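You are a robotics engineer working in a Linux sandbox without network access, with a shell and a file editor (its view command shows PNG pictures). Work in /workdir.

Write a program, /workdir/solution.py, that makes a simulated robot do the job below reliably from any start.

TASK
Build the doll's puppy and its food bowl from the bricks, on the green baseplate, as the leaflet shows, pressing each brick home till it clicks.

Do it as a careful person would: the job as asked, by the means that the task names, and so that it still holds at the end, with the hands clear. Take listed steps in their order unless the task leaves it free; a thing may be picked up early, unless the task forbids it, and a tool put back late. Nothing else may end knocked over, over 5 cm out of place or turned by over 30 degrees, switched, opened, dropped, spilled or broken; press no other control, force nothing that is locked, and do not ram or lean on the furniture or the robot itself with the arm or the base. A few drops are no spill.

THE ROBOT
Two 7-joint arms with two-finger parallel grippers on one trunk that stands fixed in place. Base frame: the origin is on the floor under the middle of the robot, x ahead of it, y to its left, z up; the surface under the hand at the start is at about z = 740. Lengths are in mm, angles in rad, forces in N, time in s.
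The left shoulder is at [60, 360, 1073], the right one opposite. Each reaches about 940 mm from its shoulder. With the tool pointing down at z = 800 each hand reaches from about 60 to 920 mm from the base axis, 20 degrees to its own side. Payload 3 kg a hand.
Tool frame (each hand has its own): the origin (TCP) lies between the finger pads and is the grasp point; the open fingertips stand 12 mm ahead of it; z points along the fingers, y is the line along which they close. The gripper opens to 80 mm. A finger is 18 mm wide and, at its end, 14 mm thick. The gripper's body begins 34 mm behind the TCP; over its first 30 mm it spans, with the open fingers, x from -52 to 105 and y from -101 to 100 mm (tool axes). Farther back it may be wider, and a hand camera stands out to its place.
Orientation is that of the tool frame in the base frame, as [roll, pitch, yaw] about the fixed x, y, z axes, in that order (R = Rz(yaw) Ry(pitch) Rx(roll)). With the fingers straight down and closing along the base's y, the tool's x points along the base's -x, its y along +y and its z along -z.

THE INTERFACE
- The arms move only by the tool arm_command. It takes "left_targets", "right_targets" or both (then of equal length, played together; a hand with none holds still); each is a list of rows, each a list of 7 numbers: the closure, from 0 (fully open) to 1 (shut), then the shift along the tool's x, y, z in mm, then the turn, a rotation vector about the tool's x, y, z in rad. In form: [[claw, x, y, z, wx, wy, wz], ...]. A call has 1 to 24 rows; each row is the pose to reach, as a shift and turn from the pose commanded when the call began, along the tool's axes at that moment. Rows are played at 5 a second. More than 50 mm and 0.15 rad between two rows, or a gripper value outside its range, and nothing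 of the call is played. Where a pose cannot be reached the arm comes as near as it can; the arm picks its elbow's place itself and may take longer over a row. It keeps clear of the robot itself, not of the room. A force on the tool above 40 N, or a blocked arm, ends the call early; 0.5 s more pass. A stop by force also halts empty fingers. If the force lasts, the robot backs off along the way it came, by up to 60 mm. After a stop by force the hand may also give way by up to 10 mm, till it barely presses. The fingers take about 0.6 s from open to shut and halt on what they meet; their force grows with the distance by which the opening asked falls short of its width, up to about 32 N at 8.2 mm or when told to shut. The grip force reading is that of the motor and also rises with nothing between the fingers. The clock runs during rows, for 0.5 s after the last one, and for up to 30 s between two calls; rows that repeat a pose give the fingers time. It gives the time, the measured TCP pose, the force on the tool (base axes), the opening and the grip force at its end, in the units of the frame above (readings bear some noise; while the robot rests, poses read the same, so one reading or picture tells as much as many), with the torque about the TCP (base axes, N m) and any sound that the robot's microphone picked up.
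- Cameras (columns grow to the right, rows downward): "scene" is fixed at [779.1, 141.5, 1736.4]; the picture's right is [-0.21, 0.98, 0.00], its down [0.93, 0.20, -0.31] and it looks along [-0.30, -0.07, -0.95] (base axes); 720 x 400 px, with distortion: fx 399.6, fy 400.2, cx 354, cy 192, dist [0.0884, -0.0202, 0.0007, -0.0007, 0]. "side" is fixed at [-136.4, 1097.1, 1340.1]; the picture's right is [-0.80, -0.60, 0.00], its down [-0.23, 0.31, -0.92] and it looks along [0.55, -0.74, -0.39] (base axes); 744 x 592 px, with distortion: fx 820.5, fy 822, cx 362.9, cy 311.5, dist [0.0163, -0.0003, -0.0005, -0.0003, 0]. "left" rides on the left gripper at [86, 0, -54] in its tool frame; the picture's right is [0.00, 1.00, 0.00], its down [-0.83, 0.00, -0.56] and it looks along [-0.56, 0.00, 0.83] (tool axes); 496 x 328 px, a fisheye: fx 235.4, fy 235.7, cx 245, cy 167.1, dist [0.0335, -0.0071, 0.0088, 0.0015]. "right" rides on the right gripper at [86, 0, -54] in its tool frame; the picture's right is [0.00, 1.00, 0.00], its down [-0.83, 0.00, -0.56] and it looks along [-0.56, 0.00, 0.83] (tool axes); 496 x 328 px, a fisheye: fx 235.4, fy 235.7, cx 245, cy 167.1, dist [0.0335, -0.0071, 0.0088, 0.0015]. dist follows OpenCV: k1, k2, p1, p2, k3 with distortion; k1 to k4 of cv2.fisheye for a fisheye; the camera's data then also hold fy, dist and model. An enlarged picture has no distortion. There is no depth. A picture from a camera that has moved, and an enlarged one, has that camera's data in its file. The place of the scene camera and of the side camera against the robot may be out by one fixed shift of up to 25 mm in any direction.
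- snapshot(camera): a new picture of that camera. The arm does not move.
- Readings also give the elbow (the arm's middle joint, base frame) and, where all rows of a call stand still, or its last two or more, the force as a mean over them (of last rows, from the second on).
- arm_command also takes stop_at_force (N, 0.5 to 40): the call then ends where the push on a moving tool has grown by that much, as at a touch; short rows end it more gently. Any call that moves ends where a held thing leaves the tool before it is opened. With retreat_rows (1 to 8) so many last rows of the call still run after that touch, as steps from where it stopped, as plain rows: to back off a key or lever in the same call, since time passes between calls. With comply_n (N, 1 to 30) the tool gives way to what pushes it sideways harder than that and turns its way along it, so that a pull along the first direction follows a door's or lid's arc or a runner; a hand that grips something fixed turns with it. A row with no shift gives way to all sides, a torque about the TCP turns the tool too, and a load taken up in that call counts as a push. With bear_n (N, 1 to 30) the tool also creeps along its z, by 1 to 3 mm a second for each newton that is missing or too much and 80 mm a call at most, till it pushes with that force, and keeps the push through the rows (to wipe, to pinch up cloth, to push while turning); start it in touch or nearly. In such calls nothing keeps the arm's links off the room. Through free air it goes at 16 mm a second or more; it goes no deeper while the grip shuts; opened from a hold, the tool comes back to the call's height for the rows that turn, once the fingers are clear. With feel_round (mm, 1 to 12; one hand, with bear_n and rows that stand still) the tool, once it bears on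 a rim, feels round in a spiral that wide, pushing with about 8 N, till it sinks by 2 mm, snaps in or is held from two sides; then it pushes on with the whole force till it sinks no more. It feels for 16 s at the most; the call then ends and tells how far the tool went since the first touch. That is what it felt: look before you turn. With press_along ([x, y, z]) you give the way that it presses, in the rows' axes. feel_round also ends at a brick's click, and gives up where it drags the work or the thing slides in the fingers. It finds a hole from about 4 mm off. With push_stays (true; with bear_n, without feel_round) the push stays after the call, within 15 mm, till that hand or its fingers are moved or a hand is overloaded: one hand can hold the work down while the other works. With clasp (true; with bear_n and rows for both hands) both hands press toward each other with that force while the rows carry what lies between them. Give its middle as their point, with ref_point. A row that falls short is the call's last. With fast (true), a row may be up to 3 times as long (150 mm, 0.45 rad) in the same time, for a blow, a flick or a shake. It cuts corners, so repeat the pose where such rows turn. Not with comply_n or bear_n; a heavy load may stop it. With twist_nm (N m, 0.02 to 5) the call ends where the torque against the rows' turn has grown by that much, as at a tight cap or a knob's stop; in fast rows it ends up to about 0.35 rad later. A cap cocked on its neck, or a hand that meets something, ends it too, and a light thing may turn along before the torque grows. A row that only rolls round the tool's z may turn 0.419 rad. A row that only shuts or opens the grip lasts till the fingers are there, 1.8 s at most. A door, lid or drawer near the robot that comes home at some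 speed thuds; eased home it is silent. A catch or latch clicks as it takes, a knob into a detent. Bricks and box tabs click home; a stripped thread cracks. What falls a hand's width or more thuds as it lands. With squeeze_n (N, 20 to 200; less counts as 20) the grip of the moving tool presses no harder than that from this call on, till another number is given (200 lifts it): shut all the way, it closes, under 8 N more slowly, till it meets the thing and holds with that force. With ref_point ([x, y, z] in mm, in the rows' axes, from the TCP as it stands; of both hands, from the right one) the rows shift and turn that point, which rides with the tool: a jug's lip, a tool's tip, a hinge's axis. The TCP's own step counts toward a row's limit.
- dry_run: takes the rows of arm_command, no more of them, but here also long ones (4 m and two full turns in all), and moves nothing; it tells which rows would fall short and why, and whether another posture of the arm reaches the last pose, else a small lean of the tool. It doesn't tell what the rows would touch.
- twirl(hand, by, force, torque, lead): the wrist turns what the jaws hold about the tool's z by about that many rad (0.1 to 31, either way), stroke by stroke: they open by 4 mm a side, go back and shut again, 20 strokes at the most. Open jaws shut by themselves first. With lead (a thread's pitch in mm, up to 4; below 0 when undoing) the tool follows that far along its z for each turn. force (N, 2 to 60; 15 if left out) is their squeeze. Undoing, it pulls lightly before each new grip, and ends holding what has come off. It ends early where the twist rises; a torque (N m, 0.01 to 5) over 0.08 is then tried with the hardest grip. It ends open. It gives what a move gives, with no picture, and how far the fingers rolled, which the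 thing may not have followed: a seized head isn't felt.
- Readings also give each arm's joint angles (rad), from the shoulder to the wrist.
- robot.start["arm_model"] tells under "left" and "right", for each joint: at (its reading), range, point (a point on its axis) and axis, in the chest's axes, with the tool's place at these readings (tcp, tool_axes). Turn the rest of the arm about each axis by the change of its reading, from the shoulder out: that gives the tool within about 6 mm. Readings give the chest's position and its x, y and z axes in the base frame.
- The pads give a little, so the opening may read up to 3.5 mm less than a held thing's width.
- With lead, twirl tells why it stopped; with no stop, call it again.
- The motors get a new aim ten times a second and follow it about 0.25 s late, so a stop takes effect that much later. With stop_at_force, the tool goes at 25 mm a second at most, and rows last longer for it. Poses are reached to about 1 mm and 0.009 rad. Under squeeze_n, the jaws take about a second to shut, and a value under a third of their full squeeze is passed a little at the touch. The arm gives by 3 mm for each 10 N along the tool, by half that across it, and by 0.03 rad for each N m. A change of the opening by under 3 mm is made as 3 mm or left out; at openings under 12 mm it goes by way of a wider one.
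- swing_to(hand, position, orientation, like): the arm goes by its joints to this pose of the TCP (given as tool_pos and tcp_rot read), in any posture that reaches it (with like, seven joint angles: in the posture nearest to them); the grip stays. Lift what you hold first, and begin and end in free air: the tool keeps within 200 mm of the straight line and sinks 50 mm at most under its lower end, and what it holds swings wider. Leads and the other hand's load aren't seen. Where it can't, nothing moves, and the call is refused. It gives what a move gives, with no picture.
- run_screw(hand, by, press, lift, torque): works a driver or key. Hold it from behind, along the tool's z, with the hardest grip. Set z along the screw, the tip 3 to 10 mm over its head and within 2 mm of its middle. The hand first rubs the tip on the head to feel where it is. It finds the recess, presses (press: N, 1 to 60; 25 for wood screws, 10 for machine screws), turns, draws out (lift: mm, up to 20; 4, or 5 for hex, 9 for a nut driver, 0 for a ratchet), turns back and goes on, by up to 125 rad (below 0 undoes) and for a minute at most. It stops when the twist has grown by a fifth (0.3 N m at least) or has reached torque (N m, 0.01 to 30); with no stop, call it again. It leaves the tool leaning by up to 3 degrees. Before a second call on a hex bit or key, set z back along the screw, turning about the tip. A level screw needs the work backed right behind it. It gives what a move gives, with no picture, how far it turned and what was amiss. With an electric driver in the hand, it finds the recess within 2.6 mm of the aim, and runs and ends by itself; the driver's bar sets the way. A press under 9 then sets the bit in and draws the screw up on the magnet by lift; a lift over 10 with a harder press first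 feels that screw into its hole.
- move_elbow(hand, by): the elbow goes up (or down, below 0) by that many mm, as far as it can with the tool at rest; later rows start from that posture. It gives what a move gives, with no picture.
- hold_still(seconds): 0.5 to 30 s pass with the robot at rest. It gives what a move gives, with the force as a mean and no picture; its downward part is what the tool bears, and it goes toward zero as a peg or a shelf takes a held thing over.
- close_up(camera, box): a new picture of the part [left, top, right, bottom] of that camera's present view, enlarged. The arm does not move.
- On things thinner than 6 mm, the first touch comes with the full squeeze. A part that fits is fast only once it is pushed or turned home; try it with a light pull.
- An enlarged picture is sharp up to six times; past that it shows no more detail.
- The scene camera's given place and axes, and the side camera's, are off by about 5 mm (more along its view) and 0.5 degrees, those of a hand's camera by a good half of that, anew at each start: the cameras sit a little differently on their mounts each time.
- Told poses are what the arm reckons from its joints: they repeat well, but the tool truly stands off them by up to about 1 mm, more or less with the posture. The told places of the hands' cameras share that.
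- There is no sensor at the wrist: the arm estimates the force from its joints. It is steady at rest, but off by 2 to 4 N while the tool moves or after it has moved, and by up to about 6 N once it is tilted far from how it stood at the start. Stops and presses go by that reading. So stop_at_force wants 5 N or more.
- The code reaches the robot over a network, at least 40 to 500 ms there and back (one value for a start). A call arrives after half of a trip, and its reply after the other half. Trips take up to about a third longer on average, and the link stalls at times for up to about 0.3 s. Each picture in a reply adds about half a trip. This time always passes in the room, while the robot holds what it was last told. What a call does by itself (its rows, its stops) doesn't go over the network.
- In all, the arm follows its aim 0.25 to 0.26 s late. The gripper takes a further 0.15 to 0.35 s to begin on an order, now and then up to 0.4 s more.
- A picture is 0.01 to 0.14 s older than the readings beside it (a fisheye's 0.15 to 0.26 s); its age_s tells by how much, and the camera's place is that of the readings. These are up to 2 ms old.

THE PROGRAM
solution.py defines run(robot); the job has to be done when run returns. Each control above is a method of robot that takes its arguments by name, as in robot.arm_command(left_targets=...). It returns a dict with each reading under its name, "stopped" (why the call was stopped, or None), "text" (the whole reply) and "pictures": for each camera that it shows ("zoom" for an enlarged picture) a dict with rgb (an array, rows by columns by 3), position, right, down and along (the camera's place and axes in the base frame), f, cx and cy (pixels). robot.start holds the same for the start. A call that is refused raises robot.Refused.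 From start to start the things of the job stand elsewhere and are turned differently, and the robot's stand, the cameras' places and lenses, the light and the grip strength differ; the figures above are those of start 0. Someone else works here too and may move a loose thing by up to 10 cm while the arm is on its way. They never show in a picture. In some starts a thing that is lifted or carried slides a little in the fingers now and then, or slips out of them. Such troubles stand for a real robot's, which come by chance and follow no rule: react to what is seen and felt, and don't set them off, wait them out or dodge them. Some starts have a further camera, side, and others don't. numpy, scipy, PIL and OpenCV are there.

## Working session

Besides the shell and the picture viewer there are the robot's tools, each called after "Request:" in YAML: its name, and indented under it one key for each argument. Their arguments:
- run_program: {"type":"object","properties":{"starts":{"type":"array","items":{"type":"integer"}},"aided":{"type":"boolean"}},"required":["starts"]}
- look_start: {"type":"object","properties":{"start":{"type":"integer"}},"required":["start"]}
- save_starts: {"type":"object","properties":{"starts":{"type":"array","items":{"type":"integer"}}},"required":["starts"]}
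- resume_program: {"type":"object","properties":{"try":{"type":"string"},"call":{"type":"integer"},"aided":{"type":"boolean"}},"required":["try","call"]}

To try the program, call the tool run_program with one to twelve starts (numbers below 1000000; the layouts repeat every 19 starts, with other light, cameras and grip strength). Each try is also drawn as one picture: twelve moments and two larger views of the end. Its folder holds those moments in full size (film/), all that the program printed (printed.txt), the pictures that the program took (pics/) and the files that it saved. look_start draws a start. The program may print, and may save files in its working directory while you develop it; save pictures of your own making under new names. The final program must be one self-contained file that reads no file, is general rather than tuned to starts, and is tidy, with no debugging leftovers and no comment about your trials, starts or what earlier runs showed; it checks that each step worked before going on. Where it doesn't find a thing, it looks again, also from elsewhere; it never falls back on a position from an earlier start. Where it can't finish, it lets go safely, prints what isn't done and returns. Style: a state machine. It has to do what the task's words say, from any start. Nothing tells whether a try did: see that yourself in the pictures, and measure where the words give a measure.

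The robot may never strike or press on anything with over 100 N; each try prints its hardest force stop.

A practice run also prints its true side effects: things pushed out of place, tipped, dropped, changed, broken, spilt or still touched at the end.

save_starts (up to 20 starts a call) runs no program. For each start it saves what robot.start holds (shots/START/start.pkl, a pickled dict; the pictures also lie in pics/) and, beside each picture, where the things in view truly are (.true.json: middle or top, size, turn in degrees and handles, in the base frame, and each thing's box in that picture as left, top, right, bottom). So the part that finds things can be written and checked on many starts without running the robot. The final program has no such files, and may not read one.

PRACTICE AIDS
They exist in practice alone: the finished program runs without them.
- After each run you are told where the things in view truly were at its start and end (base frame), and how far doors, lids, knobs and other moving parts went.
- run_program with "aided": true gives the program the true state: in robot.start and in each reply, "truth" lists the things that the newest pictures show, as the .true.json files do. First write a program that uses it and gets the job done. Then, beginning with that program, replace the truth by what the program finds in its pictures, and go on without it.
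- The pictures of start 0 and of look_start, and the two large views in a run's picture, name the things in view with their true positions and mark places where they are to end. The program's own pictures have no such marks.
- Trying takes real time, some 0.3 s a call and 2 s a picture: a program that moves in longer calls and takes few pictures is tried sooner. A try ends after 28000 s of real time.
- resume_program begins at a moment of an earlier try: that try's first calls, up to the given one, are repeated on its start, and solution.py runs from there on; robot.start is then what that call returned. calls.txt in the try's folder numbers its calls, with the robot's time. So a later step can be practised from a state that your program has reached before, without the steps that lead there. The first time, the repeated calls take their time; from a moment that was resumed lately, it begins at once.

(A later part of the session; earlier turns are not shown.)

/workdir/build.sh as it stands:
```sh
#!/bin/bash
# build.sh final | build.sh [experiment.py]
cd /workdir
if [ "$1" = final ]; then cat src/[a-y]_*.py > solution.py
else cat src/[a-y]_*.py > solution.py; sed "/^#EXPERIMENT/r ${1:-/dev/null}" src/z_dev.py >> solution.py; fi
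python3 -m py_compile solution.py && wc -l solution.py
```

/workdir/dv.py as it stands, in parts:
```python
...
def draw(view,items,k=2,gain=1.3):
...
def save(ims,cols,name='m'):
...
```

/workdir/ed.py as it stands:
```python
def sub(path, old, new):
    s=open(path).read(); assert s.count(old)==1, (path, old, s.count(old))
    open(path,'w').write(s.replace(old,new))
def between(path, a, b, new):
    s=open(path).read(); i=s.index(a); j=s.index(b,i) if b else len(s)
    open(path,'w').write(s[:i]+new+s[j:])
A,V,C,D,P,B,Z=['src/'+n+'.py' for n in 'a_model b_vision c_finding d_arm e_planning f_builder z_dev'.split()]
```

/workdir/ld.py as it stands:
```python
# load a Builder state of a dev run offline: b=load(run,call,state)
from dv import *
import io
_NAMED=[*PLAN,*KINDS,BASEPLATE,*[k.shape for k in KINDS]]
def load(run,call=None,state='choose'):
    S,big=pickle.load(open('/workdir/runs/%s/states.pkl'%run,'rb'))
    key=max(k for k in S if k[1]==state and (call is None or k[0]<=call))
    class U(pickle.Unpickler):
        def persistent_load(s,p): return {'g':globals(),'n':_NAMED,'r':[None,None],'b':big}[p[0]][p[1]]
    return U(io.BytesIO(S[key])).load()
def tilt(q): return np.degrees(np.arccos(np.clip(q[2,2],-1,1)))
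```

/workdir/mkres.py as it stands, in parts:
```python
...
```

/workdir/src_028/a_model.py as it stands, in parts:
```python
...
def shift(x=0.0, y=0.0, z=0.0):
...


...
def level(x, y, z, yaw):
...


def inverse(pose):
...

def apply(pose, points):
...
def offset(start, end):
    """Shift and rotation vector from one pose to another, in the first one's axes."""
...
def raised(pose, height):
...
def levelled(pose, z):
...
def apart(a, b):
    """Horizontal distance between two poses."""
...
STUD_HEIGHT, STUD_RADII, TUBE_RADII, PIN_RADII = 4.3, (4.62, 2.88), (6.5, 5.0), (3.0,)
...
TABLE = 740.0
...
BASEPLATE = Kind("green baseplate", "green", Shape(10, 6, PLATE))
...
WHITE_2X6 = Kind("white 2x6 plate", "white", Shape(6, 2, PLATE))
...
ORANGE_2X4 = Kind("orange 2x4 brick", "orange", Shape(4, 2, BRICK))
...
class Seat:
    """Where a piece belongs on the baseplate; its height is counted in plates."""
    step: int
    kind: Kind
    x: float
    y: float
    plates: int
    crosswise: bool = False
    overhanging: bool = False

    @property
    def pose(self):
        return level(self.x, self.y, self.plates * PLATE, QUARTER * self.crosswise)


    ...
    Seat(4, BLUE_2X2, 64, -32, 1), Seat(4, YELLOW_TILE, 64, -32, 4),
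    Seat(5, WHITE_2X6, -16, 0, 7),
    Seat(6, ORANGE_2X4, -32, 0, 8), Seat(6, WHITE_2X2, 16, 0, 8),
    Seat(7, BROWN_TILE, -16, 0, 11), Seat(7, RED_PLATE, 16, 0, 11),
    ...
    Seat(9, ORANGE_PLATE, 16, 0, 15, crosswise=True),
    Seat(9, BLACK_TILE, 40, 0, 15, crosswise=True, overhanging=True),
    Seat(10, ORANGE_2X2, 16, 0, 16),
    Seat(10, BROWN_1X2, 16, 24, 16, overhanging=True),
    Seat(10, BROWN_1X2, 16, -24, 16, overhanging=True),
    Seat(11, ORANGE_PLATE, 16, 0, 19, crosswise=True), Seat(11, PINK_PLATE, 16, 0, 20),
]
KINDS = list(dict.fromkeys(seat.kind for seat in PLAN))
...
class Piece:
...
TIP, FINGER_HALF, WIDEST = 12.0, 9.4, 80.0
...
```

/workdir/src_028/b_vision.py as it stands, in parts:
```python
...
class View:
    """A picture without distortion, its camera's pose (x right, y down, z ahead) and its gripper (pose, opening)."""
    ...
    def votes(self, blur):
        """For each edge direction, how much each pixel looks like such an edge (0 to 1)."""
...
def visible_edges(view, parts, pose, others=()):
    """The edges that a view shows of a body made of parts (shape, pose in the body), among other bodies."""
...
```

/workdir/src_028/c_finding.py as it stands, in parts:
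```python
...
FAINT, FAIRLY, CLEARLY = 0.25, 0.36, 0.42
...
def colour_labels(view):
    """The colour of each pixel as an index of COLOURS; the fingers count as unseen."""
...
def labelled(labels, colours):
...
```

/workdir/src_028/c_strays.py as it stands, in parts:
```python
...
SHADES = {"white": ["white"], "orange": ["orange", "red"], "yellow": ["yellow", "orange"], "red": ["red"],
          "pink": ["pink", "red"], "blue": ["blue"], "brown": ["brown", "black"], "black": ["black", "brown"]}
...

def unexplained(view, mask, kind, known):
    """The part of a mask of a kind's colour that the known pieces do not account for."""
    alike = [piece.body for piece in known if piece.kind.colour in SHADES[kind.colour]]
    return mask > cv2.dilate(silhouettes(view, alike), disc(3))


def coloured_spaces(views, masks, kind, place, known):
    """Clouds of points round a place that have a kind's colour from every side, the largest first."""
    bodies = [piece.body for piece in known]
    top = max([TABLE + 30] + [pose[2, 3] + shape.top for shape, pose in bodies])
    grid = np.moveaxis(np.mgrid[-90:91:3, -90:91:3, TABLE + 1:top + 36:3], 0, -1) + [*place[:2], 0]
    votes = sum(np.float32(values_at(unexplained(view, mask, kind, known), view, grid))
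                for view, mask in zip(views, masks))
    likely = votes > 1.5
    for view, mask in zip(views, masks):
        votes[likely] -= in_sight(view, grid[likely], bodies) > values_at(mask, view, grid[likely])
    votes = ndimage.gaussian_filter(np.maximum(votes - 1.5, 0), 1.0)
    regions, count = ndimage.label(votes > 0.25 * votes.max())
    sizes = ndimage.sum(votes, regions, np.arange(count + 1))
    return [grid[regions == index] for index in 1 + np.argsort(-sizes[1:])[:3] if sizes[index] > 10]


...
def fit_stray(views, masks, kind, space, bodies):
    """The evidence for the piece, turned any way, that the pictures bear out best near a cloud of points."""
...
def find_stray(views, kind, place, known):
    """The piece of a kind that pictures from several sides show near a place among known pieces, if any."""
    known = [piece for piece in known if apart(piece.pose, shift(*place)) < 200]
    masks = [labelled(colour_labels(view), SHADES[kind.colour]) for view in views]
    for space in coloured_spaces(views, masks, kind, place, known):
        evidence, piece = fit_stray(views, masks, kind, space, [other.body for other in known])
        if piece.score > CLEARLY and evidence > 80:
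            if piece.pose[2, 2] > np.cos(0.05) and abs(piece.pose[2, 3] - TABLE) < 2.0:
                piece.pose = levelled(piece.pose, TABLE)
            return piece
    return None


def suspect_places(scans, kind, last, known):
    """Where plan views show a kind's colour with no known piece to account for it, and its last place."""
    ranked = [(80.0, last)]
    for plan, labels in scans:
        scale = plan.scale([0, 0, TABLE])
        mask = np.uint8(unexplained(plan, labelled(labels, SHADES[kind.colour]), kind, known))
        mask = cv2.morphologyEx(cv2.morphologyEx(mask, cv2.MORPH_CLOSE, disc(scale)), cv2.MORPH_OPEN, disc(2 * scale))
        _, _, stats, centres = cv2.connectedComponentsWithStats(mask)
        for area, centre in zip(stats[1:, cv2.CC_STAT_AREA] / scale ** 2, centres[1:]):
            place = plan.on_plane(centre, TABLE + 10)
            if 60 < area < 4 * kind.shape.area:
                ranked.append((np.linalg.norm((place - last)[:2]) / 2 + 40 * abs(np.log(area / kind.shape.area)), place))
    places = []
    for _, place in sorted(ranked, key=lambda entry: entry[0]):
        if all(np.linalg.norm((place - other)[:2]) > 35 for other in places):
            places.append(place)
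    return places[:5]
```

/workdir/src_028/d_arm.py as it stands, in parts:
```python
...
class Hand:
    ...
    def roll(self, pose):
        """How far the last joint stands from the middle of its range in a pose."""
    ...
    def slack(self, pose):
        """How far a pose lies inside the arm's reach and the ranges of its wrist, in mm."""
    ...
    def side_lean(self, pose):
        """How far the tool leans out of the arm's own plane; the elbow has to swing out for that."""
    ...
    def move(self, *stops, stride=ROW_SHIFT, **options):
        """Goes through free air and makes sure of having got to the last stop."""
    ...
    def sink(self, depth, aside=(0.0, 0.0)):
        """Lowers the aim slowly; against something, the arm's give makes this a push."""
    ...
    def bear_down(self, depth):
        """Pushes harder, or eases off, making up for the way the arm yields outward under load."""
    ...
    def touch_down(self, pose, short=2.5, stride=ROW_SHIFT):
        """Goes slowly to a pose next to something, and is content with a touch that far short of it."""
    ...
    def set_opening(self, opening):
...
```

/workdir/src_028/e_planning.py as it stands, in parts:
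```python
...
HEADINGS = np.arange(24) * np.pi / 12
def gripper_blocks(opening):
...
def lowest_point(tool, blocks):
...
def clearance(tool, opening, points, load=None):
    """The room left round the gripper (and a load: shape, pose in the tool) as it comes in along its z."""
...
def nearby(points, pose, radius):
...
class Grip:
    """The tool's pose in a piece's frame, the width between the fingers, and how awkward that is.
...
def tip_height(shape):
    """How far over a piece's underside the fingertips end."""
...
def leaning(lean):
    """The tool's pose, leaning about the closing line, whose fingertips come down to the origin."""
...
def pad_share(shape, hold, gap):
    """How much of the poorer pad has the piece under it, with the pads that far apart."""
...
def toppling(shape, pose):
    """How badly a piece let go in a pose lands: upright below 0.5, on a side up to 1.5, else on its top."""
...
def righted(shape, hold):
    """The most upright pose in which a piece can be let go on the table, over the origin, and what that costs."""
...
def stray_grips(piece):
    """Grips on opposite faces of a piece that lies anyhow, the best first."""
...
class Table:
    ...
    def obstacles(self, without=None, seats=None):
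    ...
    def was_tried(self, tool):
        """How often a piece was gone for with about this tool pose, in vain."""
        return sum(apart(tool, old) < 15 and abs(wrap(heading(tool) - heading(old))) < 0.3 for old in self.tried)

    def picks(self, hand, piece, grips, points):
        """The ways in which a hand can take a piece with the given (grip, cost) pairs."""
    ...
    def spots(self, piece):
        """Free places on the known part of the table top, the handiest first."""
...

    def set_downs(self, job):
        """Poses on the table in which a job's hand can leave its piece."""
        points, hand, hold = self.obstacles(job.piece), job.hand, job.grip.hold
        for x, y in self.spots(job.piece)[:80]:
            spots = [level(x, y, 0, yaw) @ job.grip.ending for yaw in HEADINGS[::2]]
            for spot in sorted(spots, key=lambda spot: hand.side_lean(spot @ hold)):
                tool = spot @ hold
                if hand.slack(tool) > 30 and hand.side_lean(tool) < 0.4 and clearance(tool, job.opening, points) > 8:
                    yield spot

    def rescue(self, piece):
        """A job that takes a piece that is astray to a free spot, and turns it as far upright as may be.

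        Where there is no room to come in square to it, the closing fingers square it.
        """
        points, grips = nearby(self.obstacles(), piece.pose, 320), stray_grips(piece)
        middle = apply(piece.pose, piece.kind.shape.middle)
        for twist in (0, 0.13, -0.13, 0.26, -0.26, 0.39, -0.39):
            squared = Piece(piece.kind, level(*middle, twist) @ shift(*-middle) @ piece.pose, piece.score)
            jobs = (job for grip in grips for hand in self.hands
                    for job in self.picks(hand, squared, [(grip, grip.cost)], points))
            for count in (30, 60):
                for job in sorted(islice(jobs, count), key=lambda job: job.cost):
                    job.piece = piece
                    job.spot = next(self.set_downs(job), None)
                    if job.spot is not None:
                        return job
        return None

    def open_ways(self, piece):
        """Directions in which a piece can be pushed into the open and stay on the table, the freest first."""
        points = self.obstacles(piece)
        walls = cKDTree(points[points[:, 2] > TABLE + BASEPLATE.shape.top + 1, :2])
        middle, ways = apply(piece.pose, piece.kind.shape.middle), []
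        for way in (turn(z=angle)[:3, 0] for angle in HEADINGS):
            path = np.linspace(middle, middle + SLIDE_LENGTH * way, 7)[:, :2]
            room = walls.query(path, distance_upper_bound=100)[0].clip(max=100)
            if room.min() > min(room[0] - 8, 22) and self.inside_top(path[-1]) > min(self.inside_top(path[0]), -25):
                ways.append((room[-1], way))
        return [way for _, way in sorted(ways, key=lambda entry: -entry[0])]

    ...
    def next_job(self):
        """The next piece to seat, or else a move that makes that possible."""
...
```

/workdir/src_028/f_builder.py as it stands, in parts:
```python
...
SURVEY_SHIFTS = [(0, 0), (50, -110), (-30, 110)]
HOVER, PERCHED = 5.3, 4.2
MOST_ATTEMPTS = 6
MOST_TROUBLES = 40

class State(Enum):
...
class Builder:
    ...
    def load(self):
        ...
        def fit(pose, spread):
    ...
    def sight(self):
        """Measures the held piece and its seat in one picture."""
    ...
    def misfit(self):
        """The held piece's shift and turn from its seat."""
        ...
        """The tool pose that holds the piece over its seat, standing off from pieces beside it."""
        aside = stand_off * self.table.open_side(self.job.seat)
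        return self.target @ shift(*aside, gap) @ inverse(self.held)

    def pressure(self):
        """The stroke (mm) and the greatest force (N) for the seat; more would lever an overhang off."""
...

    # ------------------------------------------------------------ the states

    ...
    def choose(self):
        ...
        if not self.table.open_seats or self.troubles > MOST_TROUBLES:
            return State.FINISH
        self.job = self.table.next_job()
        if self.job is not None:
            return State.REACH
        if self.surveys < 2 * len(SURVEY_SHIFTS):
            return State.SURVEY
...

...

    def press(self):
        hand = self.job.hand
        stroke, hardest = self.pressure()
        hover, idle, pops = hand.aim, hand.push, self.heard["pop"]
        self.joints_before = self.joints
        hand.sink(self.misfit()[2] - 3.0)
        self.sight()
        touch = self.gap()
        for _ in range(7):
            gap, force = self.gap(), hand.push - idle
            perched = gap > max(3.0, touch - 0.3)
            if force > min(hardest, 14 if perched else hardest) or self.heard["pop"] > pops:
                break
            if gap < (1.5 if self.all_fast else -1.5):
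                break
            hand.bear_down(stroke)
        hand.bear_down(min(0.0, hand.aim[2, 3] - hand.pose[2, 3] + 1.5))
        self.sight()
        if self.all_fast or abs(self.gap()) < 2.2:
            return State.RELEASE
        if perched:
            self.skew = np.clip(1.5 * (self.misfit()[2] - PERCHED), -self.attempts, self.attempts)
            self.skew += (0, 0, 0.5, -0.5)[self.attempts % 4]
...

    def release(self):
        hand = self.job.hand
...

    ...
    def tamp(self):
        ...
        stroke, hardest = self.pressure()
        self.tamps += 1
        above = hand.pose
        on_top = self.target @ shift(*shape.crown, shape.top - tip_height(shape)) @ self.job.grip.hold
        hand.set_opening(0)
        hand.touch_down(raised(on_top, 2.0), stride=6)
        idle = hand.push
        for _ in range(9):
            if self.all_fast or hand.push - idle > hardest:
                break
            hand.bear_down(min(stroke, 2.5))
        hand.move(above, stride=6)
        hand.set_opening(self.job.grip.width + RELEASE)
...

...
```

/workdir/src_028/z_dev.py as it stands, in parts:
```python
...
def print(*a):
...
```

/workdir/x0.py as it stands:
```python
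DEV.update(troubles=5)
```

```bash
cd /workdir && cat > p1.py <<'E'
from ed import *
S='src/c_strays.py'
sub(S,'''def unexplained(view''','''def depth_inside(points, bodies):
    """How deep points lie inside any of the bodies (shape, pose); outside them it is below zero."""
    depths = [(shape.planes[:, 3] - apply(inverse(pose), points) @ shape.planes[:, :3].T).min(-1)
              for shape, pose in bodies]
    return np.max(depths + [np.full(points.shape[:-1], -np.inf)], axis=0)


def unexplained(view''')
sub(S,'''    likely = votes > 1.5
''','''    likely = votes > 1.5
    votes[likely] *= depth_inside(grid[likely], bodies) < -1
''')
between(S,'''    for space in coloured_spaces(views, masks, kind, place, known):''','''def suspect_places''','''    bodies = [piece.body for piece in known]
    fits = [fit_stray(views, masks, kind, space, bodies) for space in coloured_spaces(views, masks, kind, place, known)]
    for evidence, piece in sorted(fits, key=lambda fit: -fit[0]):
        points = apply(piece.pose, np.vstack([kind.shape.surface, kind.shape.middle]))
        if piece.score > CLEARLY and evidence > 80 and depth_inside(points, bodies).max() < 2.5:
            corners = kind.shape.hull[kind.shape.hull[:, 2] < 1]
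            if np.abs(apply(piece.pose, corners)[:, 2] - TABLE).max() < 2.8 and piece.pose[2, 2] > 0.98:
                piece.pose = levelled(piece.pose, TABLE)
            return piece
    return None


''')
E
python3 p1.py && cat > h1.py <<'E'
# re-run recorded hunts offline
from dv import *
from multiprocessing import Pool
KK=KINDS+[BASEPLATE]
def tilt(q): return np.degrees(np.arccos(np.clip(q[2,2],-1,1)))
def views(R,n,c): return [View(cv2.imdecode(r['jpg'],1),r['pose'],r['f'],r['c'],(r['tool'],r['w'])) for r in R[n:n+c]]
def one(a):
    d,n=a; R=pickle.load(open(d+'/rec.pkl','rb'))['rec']; k,place,known,old,c,truth=R[n]['hunt']
    t=time.time(); p=find_stray(views(R,n,c),KINDS[k],place,[Piece(KK[i],q) for i,q in known])
    f=lambda q:'NONE' if q is None else '%s t%.0f'%(q[:3,3].round(1),tilt(q))
    same=(old is None)==(p is None) and (old is None or np.linalg.norm(apply(old,KINDS[k].shape.middle)-apply(p.pose,KINDS[k].shape.middle))<1.5 and abs(tilt(old)-tilt(p.pose))<2.5)
    return '%s %s %d %s old %s new %s %s %.0fs'%('same' if same else 'DIFF',d[5:],n,KINDS[k].name,f(old),f(p and p.pose),p and '%.2f'%p.score,time.time()-t)
if __name__=='__main__':
    J=[]
    for d in sorted(sum((glob.glob('runs/%s*'%a) for a in sys.argv[1:]),[])):
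        ns=[r['n'] for r in pickle.load(open(d+'/rec.pkl','rb'))['rec'] if 'hunt' in r]
        J+=[(d,n) for n in ns[:12]]
    with Pool(2) as P_:
        for s in P_.imap(one,J): print(s,flush=True)
E
export OMP_NUM_THREADS=1; nohup python3 h1.py 028 025 > h1.out 2>&1 &
cat d12.py | head -40 | cut -c1-200
```

```text
from dv import *
class FakeHand(Hand):
    def __init__(s,side):
        s.side=side;s.sign=1 if side=='left' else -1;s.shoulder=np.array([60,360.*s.sign,1073]);s.rest=shift(380,500*s.sign,1060)@FINGERS_DOWN;s.pose=s.rest;s.opening=s.width=80
def simulate(scans,verbose=True):
    T=Table([FakeHand('left'),FakeHand('right')]);T.take_stock(scans);T.take_surroundings(scans)
    print('missing',[k.name for k in T.missing()],len(T.loose),'leaflet',len(T.leaflets),'clutter',len(T.clutter),T.base[:2,3])
    ims=[]
    for p,l in scans:
        im=annotate(p,T.loose)
        for P,c in((T.leaflets,(255,0,0)),(T.clutter,(0,0,255))):
            for u in p.project(P[P[:,2]<741]).astype(int): cv2.circle(im,tuple(int(x) for x in u),3,c,-1)
        ims.append(cv2.resize(im,None,fx=.55,fy=.55,interpolation=cv2.INTER_AREA))
    save(ims,2)
    out=[]
    while T.open_seats:
        t=time.time();j=T.next_job()
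        if j is None: print('STUCK',T.open_seats[0].kind.name);break
        h=j.hand;tool=j.source@j.grip.hold;h.opening=h.width=j.opening
        w1=T.way(h,drawn_back(tool));h.pose=tool;h.opening=0;h.width=j.grip.width;T.loose.remove(j.piece)
        end=(T.base@j.seat.pose if j.seat else j.spot)@j.grip.hold
        w2=T.way(h,raised(end,45),(j.piece.kind.shape,inverse(j.grip.hold)));h.pose=raised(end,34)
        if j.seat: T.built.append(j.seat)
        else: j.piece.pose=j.spot;T.loose.append(j.piece)
        out.append('%s%s:c%.0f/g%.0f%s'%(h.side[0],PLAN.index(j.seat) if j.seat else ' RELAY '+j.piece.kind.name,j.cost,j.grip.cost,' %.1fs'%(time.time()-t) if time.time()-t>1.5 else ''))
    print(' '.join(out))
if __name__=='__main__':
  P=pickle.load(open('/tmp/plans.pkl','rb'))
  for s in map(int,sys.argv[1:]):
    sc=[View(*o[3:7],(shift(*o[4][:3,3])@shift(86,0,-54)@FINGERS_DOWN,40)) for o in P if o[0]==s];simulate([(v,colour_labels(v)) for v in sc])
```

```bash
cd /workdir && cat > p2.py <<'E'
from ed import *
between(P,'def pad_share','def toppling','''def pad_share(shape, hold, gap):
    """How much of the poorer pad has the piece under it, with the pads that far apart."""
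    pad = np.array(list(product(np.linspace(-8.6, 8.6, 12), [gap / 2], np.linspace(-4, TIP - 0.5, 12))))
    return min((depth_inside(apply(hold, pad * [1, side, 1]), [(shape, np.eye(4))]) > 0).mean() for side in (1, -1))


''')
between(P,'def stray_grips','def pushing_tools','''def stray_grips(piece, play):
    """Grips on opposite faces of a piece that lies anyhow, with some play along them; the best first."""
    shape, down = piece.kind.shape, -piece.pose[2, :3]
    grips = []
    for across in [*np.eye(3), *-np.eye(3)]:
        low, high = np.sort(shape.hull @ across)[[0, -1]]
        if abs(across @ down) > 0.65 or high - low > WIDEST - 12:
            continue
        along = np.cross(across, down) / np.linalg.norm(np.cross(across, down))
        frame = shift(*shape.middle + ((low + high) / 2 - shape.middle @ across) * across)
        frame[:3, :3] = np.c_[-along, across, np.cross(across, along)]
        bottom = apply(inverse(frame), shape.hull)[:, 2].min()
        gap = max(high - low - 2 - 2 * STUD_HEIGHT * abs(across[2]), 0)
        for lean, aside, up in product(np.radians(range(-45, 46, 9)), (0, -6, 6, -11, 11, -17, 17, -24, 24),
                                       (1.5, 2.5, 4, 7, 11, 16, 22)):
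            hold = frame @ shift(aside, 0, bottom + up) @ leaning(lean)
            share = min(pad_share(shape, shift(*error * along) @ hold, gap) for error in (-play, play))
            if share > 0.04:
                cost, ending = righted(shape, hold)
                cost += 30 * abs(lean) + 4 / share + 60 * abs(across[2]) + abs(aside) / 2
                grips.append(Grip(hold, high - low, cost, ending))
    return sorted((grip for grip in grips if grip.ending is not None), key=lambda grip: grip.cost)


''')
E
python3 p2.py; cat > r1.py <<'E'
from ld import *
def show(T,p):
    t=time.time();j=T.rescue(p)
    if not j: print('NONE',p.kind.name,'%.0fs'%(time.time()-t));return
    print(p.kind.name,'tilt %.0f -> %.0f top %.2f'%(tilt(p.pose),tilt(j.spot),toppling(p.kind.shape,j.spot)),j.hand.side,'lean %.0f/%.0f'%(180-tilt(j.tool),180-tilt(j.spot@j.grip.hold)),'side %.2f'%j.hand.side_lean(j.tool),'twist %.2f'%np.linalg.norm(offset(p.pose,j.source)[3:]),'share %.2f w %.0f+%.0f cost %.0f/%.0f'%(pad_share(p.kind.shape,j.grip.hold,0),j.grip.width,j.opening-j.grip.width,j.grip.cost,j.cost),'drop %.1f'%(apply(j.spot,p.kind.shape.hull)[:,2].min()-740),j.spot[:2,3].round(),'%.0fs'%(time.time()-t))
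    return j
if __name__=='__main__':
  for r in sys.argv[1:]:
    S,big=pickle.load(open('/workdir/runs/%s/states.pkl'%r.split(':')[0],'rb'));n=0
    for k in sorted(S):
        if k[1]=='choose':
            b=load(r.split(':')[0],k[0]);T=b.table;T.tried=[]
            for p in T.loose:
                if p.astray and n<int((r+':9').split(':')[1]):
                    n+=1;print(r,k[0],p.pose[:3,3].round(),end=' ');show(T,p)
E
python3 - <<'E'
import sys; sys.path.insert(0,'/workdir')
from ld import *
b=load('028_start14',290);T=b.table
for c in (250,290,330,370):
    T=load('028_start14',c).table; ps=[p for p in T.loose if p.astray]
    if ps: break
p=ps[0];print(p.pose[:3,3],tilt(p.pose));t=time.time();G=stray_grips(p,2);print(time.time()-t,len(G))
for g in G[:40:3]: print('%.0f lean %.0f/%.0f tilt %.0f share %.2f'%(g.cost,180-tilt(p.pose@g.hold),180-tilt(g.ending@g.hold),tilt(g.ending),pad_share(p.kind.shape,g.hold,0)),'cam z %.2f'%(p.pose@g.hold)[2,0],'low %.1f'%(lowest_point(p.pose@g.hold,gripper_blocks(46))-740))
E
```

```text
[ 406.21 -144.08  746.62] 179.60397423540036
1.4602553844451904 530
426 lean 45/58 tilt 76 share 0.07 cam z -0.71 low -28.3
444 lean 45/58 tilt 77 share 0.07 cam z -0.71 low -28.3
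469 lean 45/58 tilt 77 share 0.04 cam z -0.71 low -27.4
476 lean 45/54 tilt 81 share 0.07 cam z -0.71 low -28.4
489 lean 45/49 tilt 85 share 0.07 cam z -0.71 low -28.3
494 lean 45/49 tilt 86 share 0.07 cam z -0.71 low -28.3
502 lean 36/54 tilt 90 share 0.08 cam z -0.59 low -10.5
515 lean 45/54 tilt 81 share 0.04 cam z -0.71 low -27.4
518 lean 36/54 tilt 90 share 0.08 cam z -0.59 low -10.4
528 lean 45/49 tilt 85 share 0.04 cam z -0.71 low -27.3
530 lean 45/49 tilt 85 share 0.04 cam z -0.71 low -27.4
532 lean 45/49 tilt 86 share 0.04 cam z -0.71 low -27.3
546 lean 36/54 tilt 90 share 0.04 cam z -0.59 low -9.5
550 lean 36/58 tilt 86 share 0.04 cam z -0.59 low -9.4
```

```bash
cd /workdir && python3 - <<'E'
import sys; sys.path.insert(0,'/workdir')
from ld import *
for c in (250,290,330,370):
    T=load('028_start14',c).table; ps=[p for p in T.loose if p.astray]
    if ps: break
p=ps[0];G=[g for g in stray_grips(p,2) if lowest_point(p.pose@g.hold,gripper_blocks(46))>740.6];print(len(G))
pts=T.obstacles()
for g in G[:48:3]:
    js=[j for h in T.hands for j in T.picks(h,p,[(g,g.cost)],pts)]
    print('%.0f lean %.0f/%.0f tilt %.0f share %.2f'%(g.cost,180-tilt(p.pose@g.hold),180-tilt(g.ending@g.hold),tilt(g.ending),pad_share(p.kind.shape,g.hold,0)),'cam z %.2f'%(p.pose@g.hold)[2,0],'low %.1f'%(lowest_point(p.pose@g.hold,gripper_blocks(46))-740),'clear %.1f'%clearance(p.pose@g.hold,46,pts),[(j.hand.side,int(j.cost),next(T.set_downs(j),None) is not None) for j in js],[int(h.slack(p.pose@g.hold)) for h in T.hands])
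E
```

```text
454
743 lean 27/58 tilt 94 share 0.09 cam z -0.45 low 1.8 clear -1.9 [] [-36, -18]
767 lean 27/58 tilt 95 share 0.08 cam z -0.45 low 1.6 clear 7.3 [('left', 820, False), ('right', 819, False)] [87, 176]
790 lean 27/58 tilt 95 share 0.06 cam z -0.45 low 2.6 clear 7.3 [('left', 844, False), ('right', 842, False)] [87, 175]
911 lean 18/54 tilt 108 share 0.13 cam z -0.31 low 1.8 clear 4.6 [('right', 976, True)] [-37, 22]
914 lean 18/54 tilt 108 share 0.12 cam z -0.31 low 1.6 clear -0.7 [] [100, 78]
915 lean 27/50 tilt 104 share 0.08 cam z -0.45 low 1.6 clear 7.3 [('left', 969, True), ('right', 967, True)] [91, 172]
916 lean 0/54 tilt 126 share 0.28 cam z 0.00 low 1.8 clear 7.3 [('right', 950, True)] [-18, 109]
918 lean 9/49 tilt 121 share 0.19 cam z -0.16 low 1.6 clear 7.3 [('left', 964, True), ('right', 960, True)] [145, 93]
918 lean 18/50 tilt 113 share 0.12 cam z -0.31 low 1.8 clear 7.3 [('left', 972, True)] [155, -13]
919 lean 0/54 tilt 126 share 0.25 cam z 0.00 low 2.8 clear 7.3 [('right', 952, True)] [-18, 110]
919 lean 18/50 tilt 112 share 0.12 cam z -0.31 low 1.6 clear -2.2 [] [101, 78]
919 lean 0/58 tilt 121 share 0.22 cam z 0.00 low 1.8 clear 7.3 [('right', 952, False)] [-19, 108]
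919 lean 0/50 tilt 130 share 0.25 cam z 0.00 low 2.6 clear 7.3 [('left', 963, True), ('right', 956, True)] [184, 114]
919 lean 0/54 tilt 126 share 0.25 cam z 0.00 low 1.6 clear 7.3 [('left', 963, False), ('right', 956, True)] [186, 112]
919 lean 0/54 tilt 126 share 0.25 cam z -0.00 low 2.6 clear 7.3 [('left', 965, False), ('right', 955, True)] [158, 115]
920 lean 0/50 tilt 131 share 0.25 cam z -0.00 low 2.8 clear 7.3 [('left', 962, True)] [183, -25]
```

```bash
cd /workdir && python3 - <<'E'
import sys; sys.path.insert(0,'/workdir')
from ld import *
for c in (250,290,330,370):
    T=load('028_start14',c).table; ps=[p for p in T.loose if p.astray]
    if ps: break
p=ps[0];G=[g for g in stray_grips(p,2) if lowest_point(p.pose@g.hold,gripper_blocks(46))>740.6];g=G[3]
pts=T.obstacles(p);S=T.spots(p);print(len(S))
for h in T.hands:
    n=0
    for i,(x,y) in enumerate(S):
        for yaw in HEADINGS:
            tool=level(x,y,0,yaw)@g.ending@g.hold
            if h.side_lean(tool)<.4 and h.slack(tool)>10:
                c=clearance(tool,46,pts)
                if c>0 and n<10: n+=1;print(h.side,i,int(x),int(y),'%.0f slack %.0f side %.2f clear %.0f roll %.1f'%(np.degrees(yaw),h.slack(tool),h.side_lean(tool),c,h.roll(tool)))
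tool=level(600,-100,0,0)@g.ending@g.hold;print(lowest_point(tool,gripper_blocks(46)),lowest_point(tool,gripper_blocks(80)),tool)
E
cat h1.out | grep -c same; grep DIFF h1.out
```

```text
212
left 1 448 1 300 slack 45 side 0.25 clear 6 roll 0.3
left 22 448 -58 285 slack 16 side 0.39 clear 10 roll 0.0
left 72 428 -78 285 slack 10 side 0.35 clear 0 roll 0.1
left 79 668 -98 165 slack 12 side 0.32 clear 2 roll -1.7
left 90 668 -118 165 slack 22 side 0.34 clear 5 roll -1.6
left 101 488 -238 150 slack 10 side 0.36 clear 7 roll -1.6
left 102 468 -238 150 slack 11 side 0.38 clear 6 roll -1.6
left 104 508 -238 150 slack 10 side 0.34 clear 7 roll -1.6
left 108 528 -238 150 slack 11 side 0.32 clear 10 roll -1.7
left 116 548 -238 150 slack 12 side 0.31 clear 11 roll -1.7
right 21 408 -138 45 slack 154 side 0.18 clear 0 roll -0.4
right 21 408 -138 60 slack 168 side 0.38 clear 6 roll -0.1
right 27 428 -158 45 slack 150 side 0.23 clear 0 roll -0.3
right 45 428 -178 45 slack 161 side 0.27 clear 7 roll -0.3
right 61 448 -198 45 slack 154 side 0.32 clear 5 roll -0.2
right 68 428 -198 45 slack 171 side 0.30 clear 13 roll -0.2
right 89 448 -218 45 slack 164 side 0.35 clear 5 roll -0.1
right 93 428 -218 0 slack 178 side 0.30 clear 2 roll -1.4
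right 93 428 -218 45 slack 181 side 0.34 clear 13 roll -0.1
right 105 448 -238 45 slack 174 side 0.38 clear 5 roll -0.1
741.4999999999999 741.4999999999999 [[  -0.52    0.     -0.85  612.75]
 [   0.      1.      0.   -100.  ]
 [   0.85    0.     -0.52  770.38]
 [   0.      0.      0.      1.  ]]
10
```

```bash
cd /workdir && cat > p3.py <<'E'
from ed import *
sub(P,"np.radians(range(-45, 46, 9)), (0, -6, 6, -11, 11, -17, 17, -24, 24),\n                                       (1.5, 2.5, 4, 7, 11, 16, 22)):",
      "np.radians((-29.5, -20, -10, 0, 10, 20, 30, 38, 45)),\n                                       (0, -6, 6, -11, 11, -17, 17, -24, 24), (1.5, 2.5, 4, 7, 11, 16, 22)):")
sub(P,"apart(tool, old) < 15 and","apart(tool, old) < 40 and")
between(P,"    def set_downs(self, job):","    def open_ways",'''    def set_downs(self, job):
        """Poses on the table in which a job's hand can leave its piece."""
        points, hand, hold = self.obstacles(job.piece), job.hand, job.grip.hold
        for x, y in self.spots(job.piece)[:None if job.piece.astray else 80]:
            spots = [level(x, y, 0, yaw) @ job.grip.ending for yaw in HEADINGS[::1 if job.piece.astray else 2]]
            for spot in sorted(spots, key=lambda spot: hand.side_lean(spot @ hold)):
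                tool = spot @ hold
                if hand.side_lean(tool) < 0.4 and hand.slack(tool) > 30 and clearance(tool, job.opening, points) > 6:
                    yield spot

    def can_take(self, piece, grips, points):
        return any(any(self.picks(hand, piece, [(grip, 0) for grip in grips], points)) for hand in self.hands)

    def halfway_spots(self, job):
        """The spots for a piece that is astray where it lands upright, or can be turned further from."""
        kind, points = job.piece.kind, self.obstacles(job.piece)
        landing = toppling(kind.shape, job.grip.ending)
        onward = None
        for spot in islice(self.set_downs(job), 150):
            onward = onward or [grip for grip in stray_grips(Piece(kind, spot), 2.0)
                                if toppling(kind.shape, grip.ending) < landing - 0.5][:60]
            if landing < 0.5 or self.can_take(Piece(kind, spot), onward, points):
                yield spot

    def rescue(self, piece):
        """A job that takes a piece that is astray to a free spot, and turns it as far upright as may be.

        Where there is no room to come in square to it, the closing fingers square it.
        """
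        points = nearby(self.obstacles(), piece.pose, 320)
        middle = apply(piece.pose, piece.kind.shape.middle)
        for twist in (0, 0.13, -0.13, 0.26, -0.26, 0.39, -0.39):
            squared = Piece(piece.kind, level(*middle, twist) @ shift(*-middle) @ piece.pose, piece.score)
            jobs = (job for grip in stray_grips(piece, 2.0 + 16 * abs(twist)) for hand in self.hands
                    for job in self.picks(hand, squared, [(grip, grip.cost)], points))
            for count in (30, 60, 120):
                for job in sorted(islice(jobs, count), key=lambda job: job.cost)[:15]:
                    job.piece = piece
                    job.spot = next(self.halfway_spots(job), None)
                    if job.spot is not None:
                        return job
        return None

''')
sub(A,"    crosswise: bool = False\n    overhanging","    studs: int = 4\n    crosswise: bool = False\n    overhanging")
sub(A,'its height is counted in plates."""','its height is counted in plates, and so many studs hold it."""')
sub(A,"Seat(5, WHITE_2X6, -16, 0, 7)","Seat(5, WHITE_2X6, -16, 0, 7, studs=8)")
sub(A,"Seat(6, ORANGE_2X4, -32, 0, 8)","Seat(6, ORANGE_2X4, -32, 0, 8, studs=8)")
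sub(A,"15, crosswise=True, overhanging","15, studs=2, crosswise=True, overhanging")
sub(A,"16, 24, 16, over","16, 24, 16, studs=2, over")
sub(A,"16, -24, 16, over","16, -24, 16, studs=2, over")
sub(A,"0, 19, crosswise","0, 19, studs=8, crosswise")
between(B,"    def pressure(self):","    # ------------------------------------------------------------ the states",'''    def push_home(self, idle, at_end):
        """Bears down stroke by stroke, as hard as the seat calls for; more would lever an overhang off."""
        hand, seat, pops = self.job.hand, self.job.seat, self.heard["pop"]
        stroke, hardest = (1.5, 9.5) if seat.overhanging else (4.0, 4 + 2.5 * seat.studs + 1.5 * self.attempts)
        for _ in range(9):
            lacking = hardest - (hand.push - idle)
            if lacking < 0 or self.heard["pop"] > pops or at_end():
                break
            hand.bear_down(min(stroke, 1 + lacking / STIFFNESS))

''')
between(B,"    def press(self):","    def release(self):",'''    def press(self):
        hand = self.job.hand
        hover, idle = hand.aim, hand.push
        self.joints_before = self.joints
        hand.sink(self.misfit()[2] - 3.0)
        self.sight()
        for _ in range(3):
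            before = self.gap()
            self.push_home(idle, lambda: self.gap() < (1.5 if self.all_fast else -1.5))
            hand.bear_down(min(0.0, hand.aim[2, 3] - hand.pose[2, 3] + 1.5))
            self.sight()
            if self.all_fast or abs(self.gap()) < 1.3:
                return State.RELEASE
            if self.gap() > max(3.0, before - 0.5):
                self.skew = np.clip(1.5 * (self.misfit()[2] - PERCHED), -self.attempts, self.attempts)
                self.skew += (0, 0, 0.5, -0.5)[self.attempts % 4]
                break
        hand.sink(hand.aim[2, 3] - hover[2, 3])
        self.sight()
        return State.ALIGN

''')
between(B,"        stroke, hardest = self.pressure()\n        self.tamps","        hand.move(above",'''        self.tamps += 1
        self.attempts += 1
        above = hand.pose
        on_top = self.target @ shift(*shape.crown, shape.top - tip_height(shape)) @ self.job.grip.hold
        hand.set_opening(0)
        hand.touch_down(raised(on_top, 2.0), stride=6)
        self.push_home(hand.push, lambda: self.all_fast)
''')
sub(B,"HOVER, PERCHED = 5.3, 4.2\n","HOVER, PERCHED = 5.3, 4.2\nSTIFFNESS = 2.0\n")
sub(B,'''            return State.FINISH
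        self.job = self.table.next_job()''','''            return State.FINISH
        if self.joints < len(self.table.built) - 2:
            print("the puppy has come apart")
            return State.FINISH
        self.job = self.table.next_job()''')
E
python3 p3.py && ./build.sh x0.py; grep -c same h1.out; grep DIFF h1.out; export OMP_NUM_THREADS=1; timeout 550 python3 r1.py 028_start14:3 028_start8:2 028_start15:3
```

```text
2218 solution.py
34
028_start14:3 255 [535. -14. 747.] yellow 2x2 tile tilt 179 -> 92 top 1.12 right lean 30/58 side 0.48 twist 0.00 share 0.08 w 31+15 cost 653/719 drop 5.4 [ 410. -136.] 6s
028_start14:3 272 [ 406. -144.  747.] yellow 2x2 tile tilt 180 -> 92 top 1.11 right lean 30/58 side 0.43 twist 0.00 share 0.08 w 31+15 cost 638/691 drop 5.4 [ 410. -136.] 4s
028_start14:3 291 [ 407. -141.  747.] yellow 2x2 tile tilt 180 -> 92 top 1.10 right lean 30/58 side 0.43 twist 0.00 share 0.08 w 31+15 cost 629/682 drop 5.4 [ 410. -136.] 4s
028_start8:2 289 [638. 180. 752.] NONE yellow 2x2 tile 30s
028_start8:2 310 [650. 182. 751.] NONE yellow 2x2 tile 29s
028_start15:3 697 [617. 187. 741.] black 1x2 tile tilt 4 -> 0 top 0.00 left lean 4/0 side 0.00 twist 0.00 share 0.25 w 15+15 cost 19/62 drop 0.5 [534. -30.] 3s
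028_start15:3 888 [706. -58. 749.] brown 1x2 brick tilt 91 -> 90 top 1.00 right lean 1/0 side 0.00 twist 0.00 share 0.25 w 23+8 cost 473/557 drop 0.5 [527. -24.] 12s
028_start15:3 909 [531. -25. 748.] brown 1x2 brick tilt 90 -> 11 top 0.15 right lean 30/50 side 0.49 twist 0.00 share 0.41 w 31+15 cost 92/154 drop 0.5 [552. 149.] 5s
```

```bash
cd /workdir; python3 mkres.py 028_start14 255 choose "DEV.update(stop=7,troubles=6)" && ./build.sh xr.py
```

```text
(255, 'choose')
2219 solution.py
```

Request:
resume_program:
  try: "028_start14"
  call: 255
  aided: true

```text
start 14: the program ran to its end; ended at 475 s after 108 calls; force stops 0; side effects: none; picture: runs/029_start14/film.png
truly, at the start (base frame, mm): green base plate middle [546.0, 91.0, 745.0], turned -93.0 degrees; white two-by-two brick middle [474.0, -192.0, 752.0], turned -168.0 degrees; white two-by-two brick middle [451.0, 446.0, 752.0], turned -169.0 degrees; orange two-by-two brick middle [523.0, 492.0, 752.0], turned -134.0 degrees; orange two-by-two brick middle [537.0, -249.0, 752.0], turned -94.0 degrees; blue two-by-two brick middle [492.0, 298.0, 752.0], turned -126.0 degrees; yellow two-by-two building tile middle [449.0, -73.0, 743.0], turned -70.0 degrees; white two-by-six building plate middle [699.0, 335.0, 745.0], turned -163.0 degrees; orange two-by-four brick middle [388.0, -22.0, 752.0], turned -80.0 degrees; white two-by-two brick middle [429.0, -278.0, 752.0], turned -111.0 degrees; brown two-by-two building tile middle [654.0, 410.0, 743.0], turned 172.0 degrees; orange two-by-two sloped brick middle [599.0, 414.0, 752.0], turned 122.0 degrees; red two-by-two building plate middle [645.0, 139.0, 745.0], turned 38.0 degrees; white two-by-three brick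 middle [589.0, 309.0, 752.0], turned 164.0 degrees; orange two-by-four building plate middle [537.0, -98.0, 745.0], turned -4.0 degrees; black one-by-two building tile middle [443.0, 80.0, 743.0], turned 98.0 degrees
truly, at the end (base frame, mm): green base plate middle [545.0, 91.0, 745.0], turned -94.0 degrees; white two-by-two brick middle [546.0, 107.0, 758.0], turned 176.0 degrees; white two-by-two brick middle [451.0, 446.0, 752.0], turned -169.0 degrees; orange two-by-two brick middle [523.0, 492.0, 752.0], turned -134.0 degrees; orange two-by-two brick middle [546.0, 107.0, 777.0], turned 176.0 degrees; blue two-by-two brick middle [581.0, 153.0, 758.0], turned -94.0 degrees; yellow two-by-two building tile middle [581.0, 153.0, 769.0], turned -94.0 degrees; white two-by-six building plate middle [544.0, 75.0, 790.0], turned 86.0 degrees; orange two-by-four brick middle [388.0, -22.0, 752.0], turned -80.0 degrees; white two-by-two brick middle [541.0, 44.0, 758.0], turned -94.0 degrees; brown two-by-two building tile middle [654.0, 410.0, 743.0], turned 172.0 degrees; orange two-by-two sloped brick middle [599.0, 414.0, 752.0], turned 122.0 degrees; red two-by-two building plate middle [645.0, 139.0, 745.0], turned 38.0 degrees; white two-by-three brick middle [589.0, 309.0, 752.0], turned 164.0 degrees; orange two-by-four building plate middle [537.0, -99.0, 745.0], turned -3.0 degrees; black one-by-two building tile middle [443.0, 80.0, 743.0], turned 98.0 degrees
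320 set_down: the right hand was stopped in row 12 (right hand): the held thing left the tool; the commanded pose 
339 HUNT yellow 2x2 tile at [ 491. -127.] pics 4.. -> [492.7 -125.5 743.4 | 93.3] tilt 13 score 0.74
390 HUNT yellow 2x2 tile at [468. -38.] pics 8.. -> [468.4 -37.9 740.0 | -134.8] tilt 0 score 0.75
built 7 troubles 2 real 424
```

```bash
cd /workdir && sed -n 1,22p runs/029_start14/log.txt | cut -c1-220; grep -c same h1.out; grep DIFF h1.out
```

```text
   0.0 CHOOSE (real 239 call 255)
   0.0    RESCUE tilt 179 -> 92 lean 30/58 side 0.48 share 0.08 shove 0
   0.0    JOB right yellow 2x2 tile [538.4 -22.2 757.3 | 112.3] seat None spot [410.2 -135.6 761.3 | -30.0] cost 719 grip 653 w 31 open 46 slack 162
   0.0 REACH (real 242 call 255)
 309.3    cmd r 17  [544.9, -39.9, 790.5] F [0.3, -1.6, -1.0] w 45.8 j -0.0 0.7 0.5 2.1 0.5 0.5 -2.0
 310.3 GRASP (real 247 call 257)
 312.5    cmd r 2 {'stop_at_force': 9} [538.8, -21.9, 757.4] F [0.9, 0.2, -0.6] w 45.8 j 0.1 0.7 0.4 2.0 0.6 0.4 -2.1
 314.2    cmd r 1  [538.3, -21.9, 757.6] F [-0.4, -0.6, -0.8] w 30.4 j 0.2 0.7 0.4 2.0 0.6 0.4 -2.1
 316.9    cmd r 4 {'stop_at_force': 15} [544.4, -39.3, 796.2] F [0.0, -2.2, -1.1] w 30.4 j 0.1 0.6 0.4 2.1 0.6 0.5 -2.1
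 316.9    TAKEN [ 0.39  0.    0.12  0.   -3.69  0.  ] z 45.64
 316.9 SET_DOWN (real 253 call 260)
 319.6    cmd r 22  [483.5, -81.5, 802.9] F [-0.7, 1.6, 0.5] w 0.0 j 1.0 0.4 -0.3 2.3 -0.1 0.6 -0.8 stopped in row 12 (right hand): the held thing left the tool; the commanded pose is now the measured one
 319.6 PRINT set_down: the right hand was stopped in row 12 (right hand): the held thing left the tool; the commanded pose is now the measured one
 319.6 RECOVER (real 256 call 261)
 322.6    cmd r 2  [483.6, -74.8, 837.6] F [-3.6, -1.2, 0.8] w 0.0 j 1.0 0.4 -0.4 2.3 -0.1 0.7 -0.8
 326.4    cmd r 16  [443.2, -191.4, 1059.9] F [-2.0, -0.4, 0.3] w 0.0 j 0.8 -0.4 -0.4 2.5 -0.2 1.0 0.6
 326.4    base [544.8 90.8 740.0 | 86.2]
 326.4 HUNT (real 263 call 269)
 329.4    cmd r 10  [473.8, -108.0, 849.3] F [-0.6, -0.3, 1.0] w 0.0 j 0.9 0.2 -0.3 2.5 0.2 0.5 1.3
 332.6    cmd r 13  [469.9, -140.7, 849.9] F [-1.4, -0.2, -0.4] w 0.0 j 0.6 0.2 -0.1 2.5 0.1 0.4 -0.1
 335.9    cmd r 13  [501.3, -150.4, 849.9] F [-1.0, 1.4, 0.7] w 0.0 j 0.4 0.2 0.1 2.4 -0.0 0.5 -1.5
 338.9    cmd r 12  [514.8, -121.0, 849.9] F [-1.1, -0.2, 0.1] w 0.0 j 0.2 0.3 0.3 2.3 -0.2 0.5 -2.8
141
DIFF 025_start7 191 orange sloped brick old [702.9  89.4 750.2] t0 new NONE None 25s
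DIFF 028_start10 88 orange 2x2 brick old [ 506.6 -258.1  740. ] t0 new NONE None 7s
DIFF 028_start10 279 brown 1x2 brick old [492.8 -40.1 765. ] t92 new [510.9  32.1 748. ] t91 0.56 15s
DIFF 028_start15 243 black 1x2 tile old [617.4 187.3 741.2] t4 new [617.3 187.3 740. ] t0 0.75 5s
DIFF 028_start2 264 orange 2x4 plate old [776.8 -84.8 740. ] t0 new [777.  -84.1 738.5] t6 0.61 12s
DIFF 028_start9 240 black 1x2 tile old [489.1 205.2 740.8] t4 new [489.1 205.2 740. ] t0 0.61 14s
DIFF 028_start9 244 black 1x2 tile old [ 512.5 -106.7  739.9] t3 new [ 512.5 -106.7  740. ] t0 0.76 11s
```

```bash
cd /workdir && cat > h2.py <<'E'
from h1 import *
import __main__
ims=[]
for a in sys.argv[1:]:
    d,n=a.split(':');n=int(n);R=pickle.load(open('runs/'+d+'/rec.pkl','rb'))['rec'];k,place,known,old,c,truth=R[n]['hunt'];kind=KINDS[k]
    V=views(R,n,c);known=[Piece(KK[i],q) for i,q in known];known=[p for p in known if apart(p.pose,shift(*place))<200];bodies=[p.body for p in known]
    masks=[labelled(colour_labels(v),SHADES[kind.colour]) for v in V];fits=[]
    for sp in coloured_spaces(V,masks,kind,place,known):
        e,p=fit_stray(V,masks,kind,sp,bodies);pts=apply(p.pose,np.vstack([kind.shape.surface,kind.shape.middle]));fits.append(p)
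        print(a,len(sp),sp.mean(0).round(),'ev %.0f score %.2f'%(e,p.score),p.pose[:3,3],'t%.0f'%tilt(p.pose),'depth %.1f'%depth_inside(pts,bodies).max(),[k.kind.name for k in known if depth_inside(pts,[k.body]).max()>2])
    ims+=[draw(v,[(visible_edges(v,[(kind.shape,np.eye(4))],p.pose,bodies)[::2],p.pose) for p in fits],1,1.1) for v in V]
save(ims,4)
E
export OMP_NUM_THREADS=1; python3 h2.py 025_start7:191 028_start10:88 028_start2:264
```

```text
025_start7:191 311 [706.  85. 770.] ev 76 score 0.37 [700.11  82.77 758.26] t119 depth 2.9 ['green baseplate']
028_start10:88 822 [ 508. -257.  752.] ev 452 score 0.74 [ 506.59 -258.15  739.85] t0 depth 2.9 ['yellow 2x2 tile']
028_start2:264 991 [777. -86. 751.] ev 564 score 0.61 [776.99 -84.1  738.45] t6 depth -0.5 []
```

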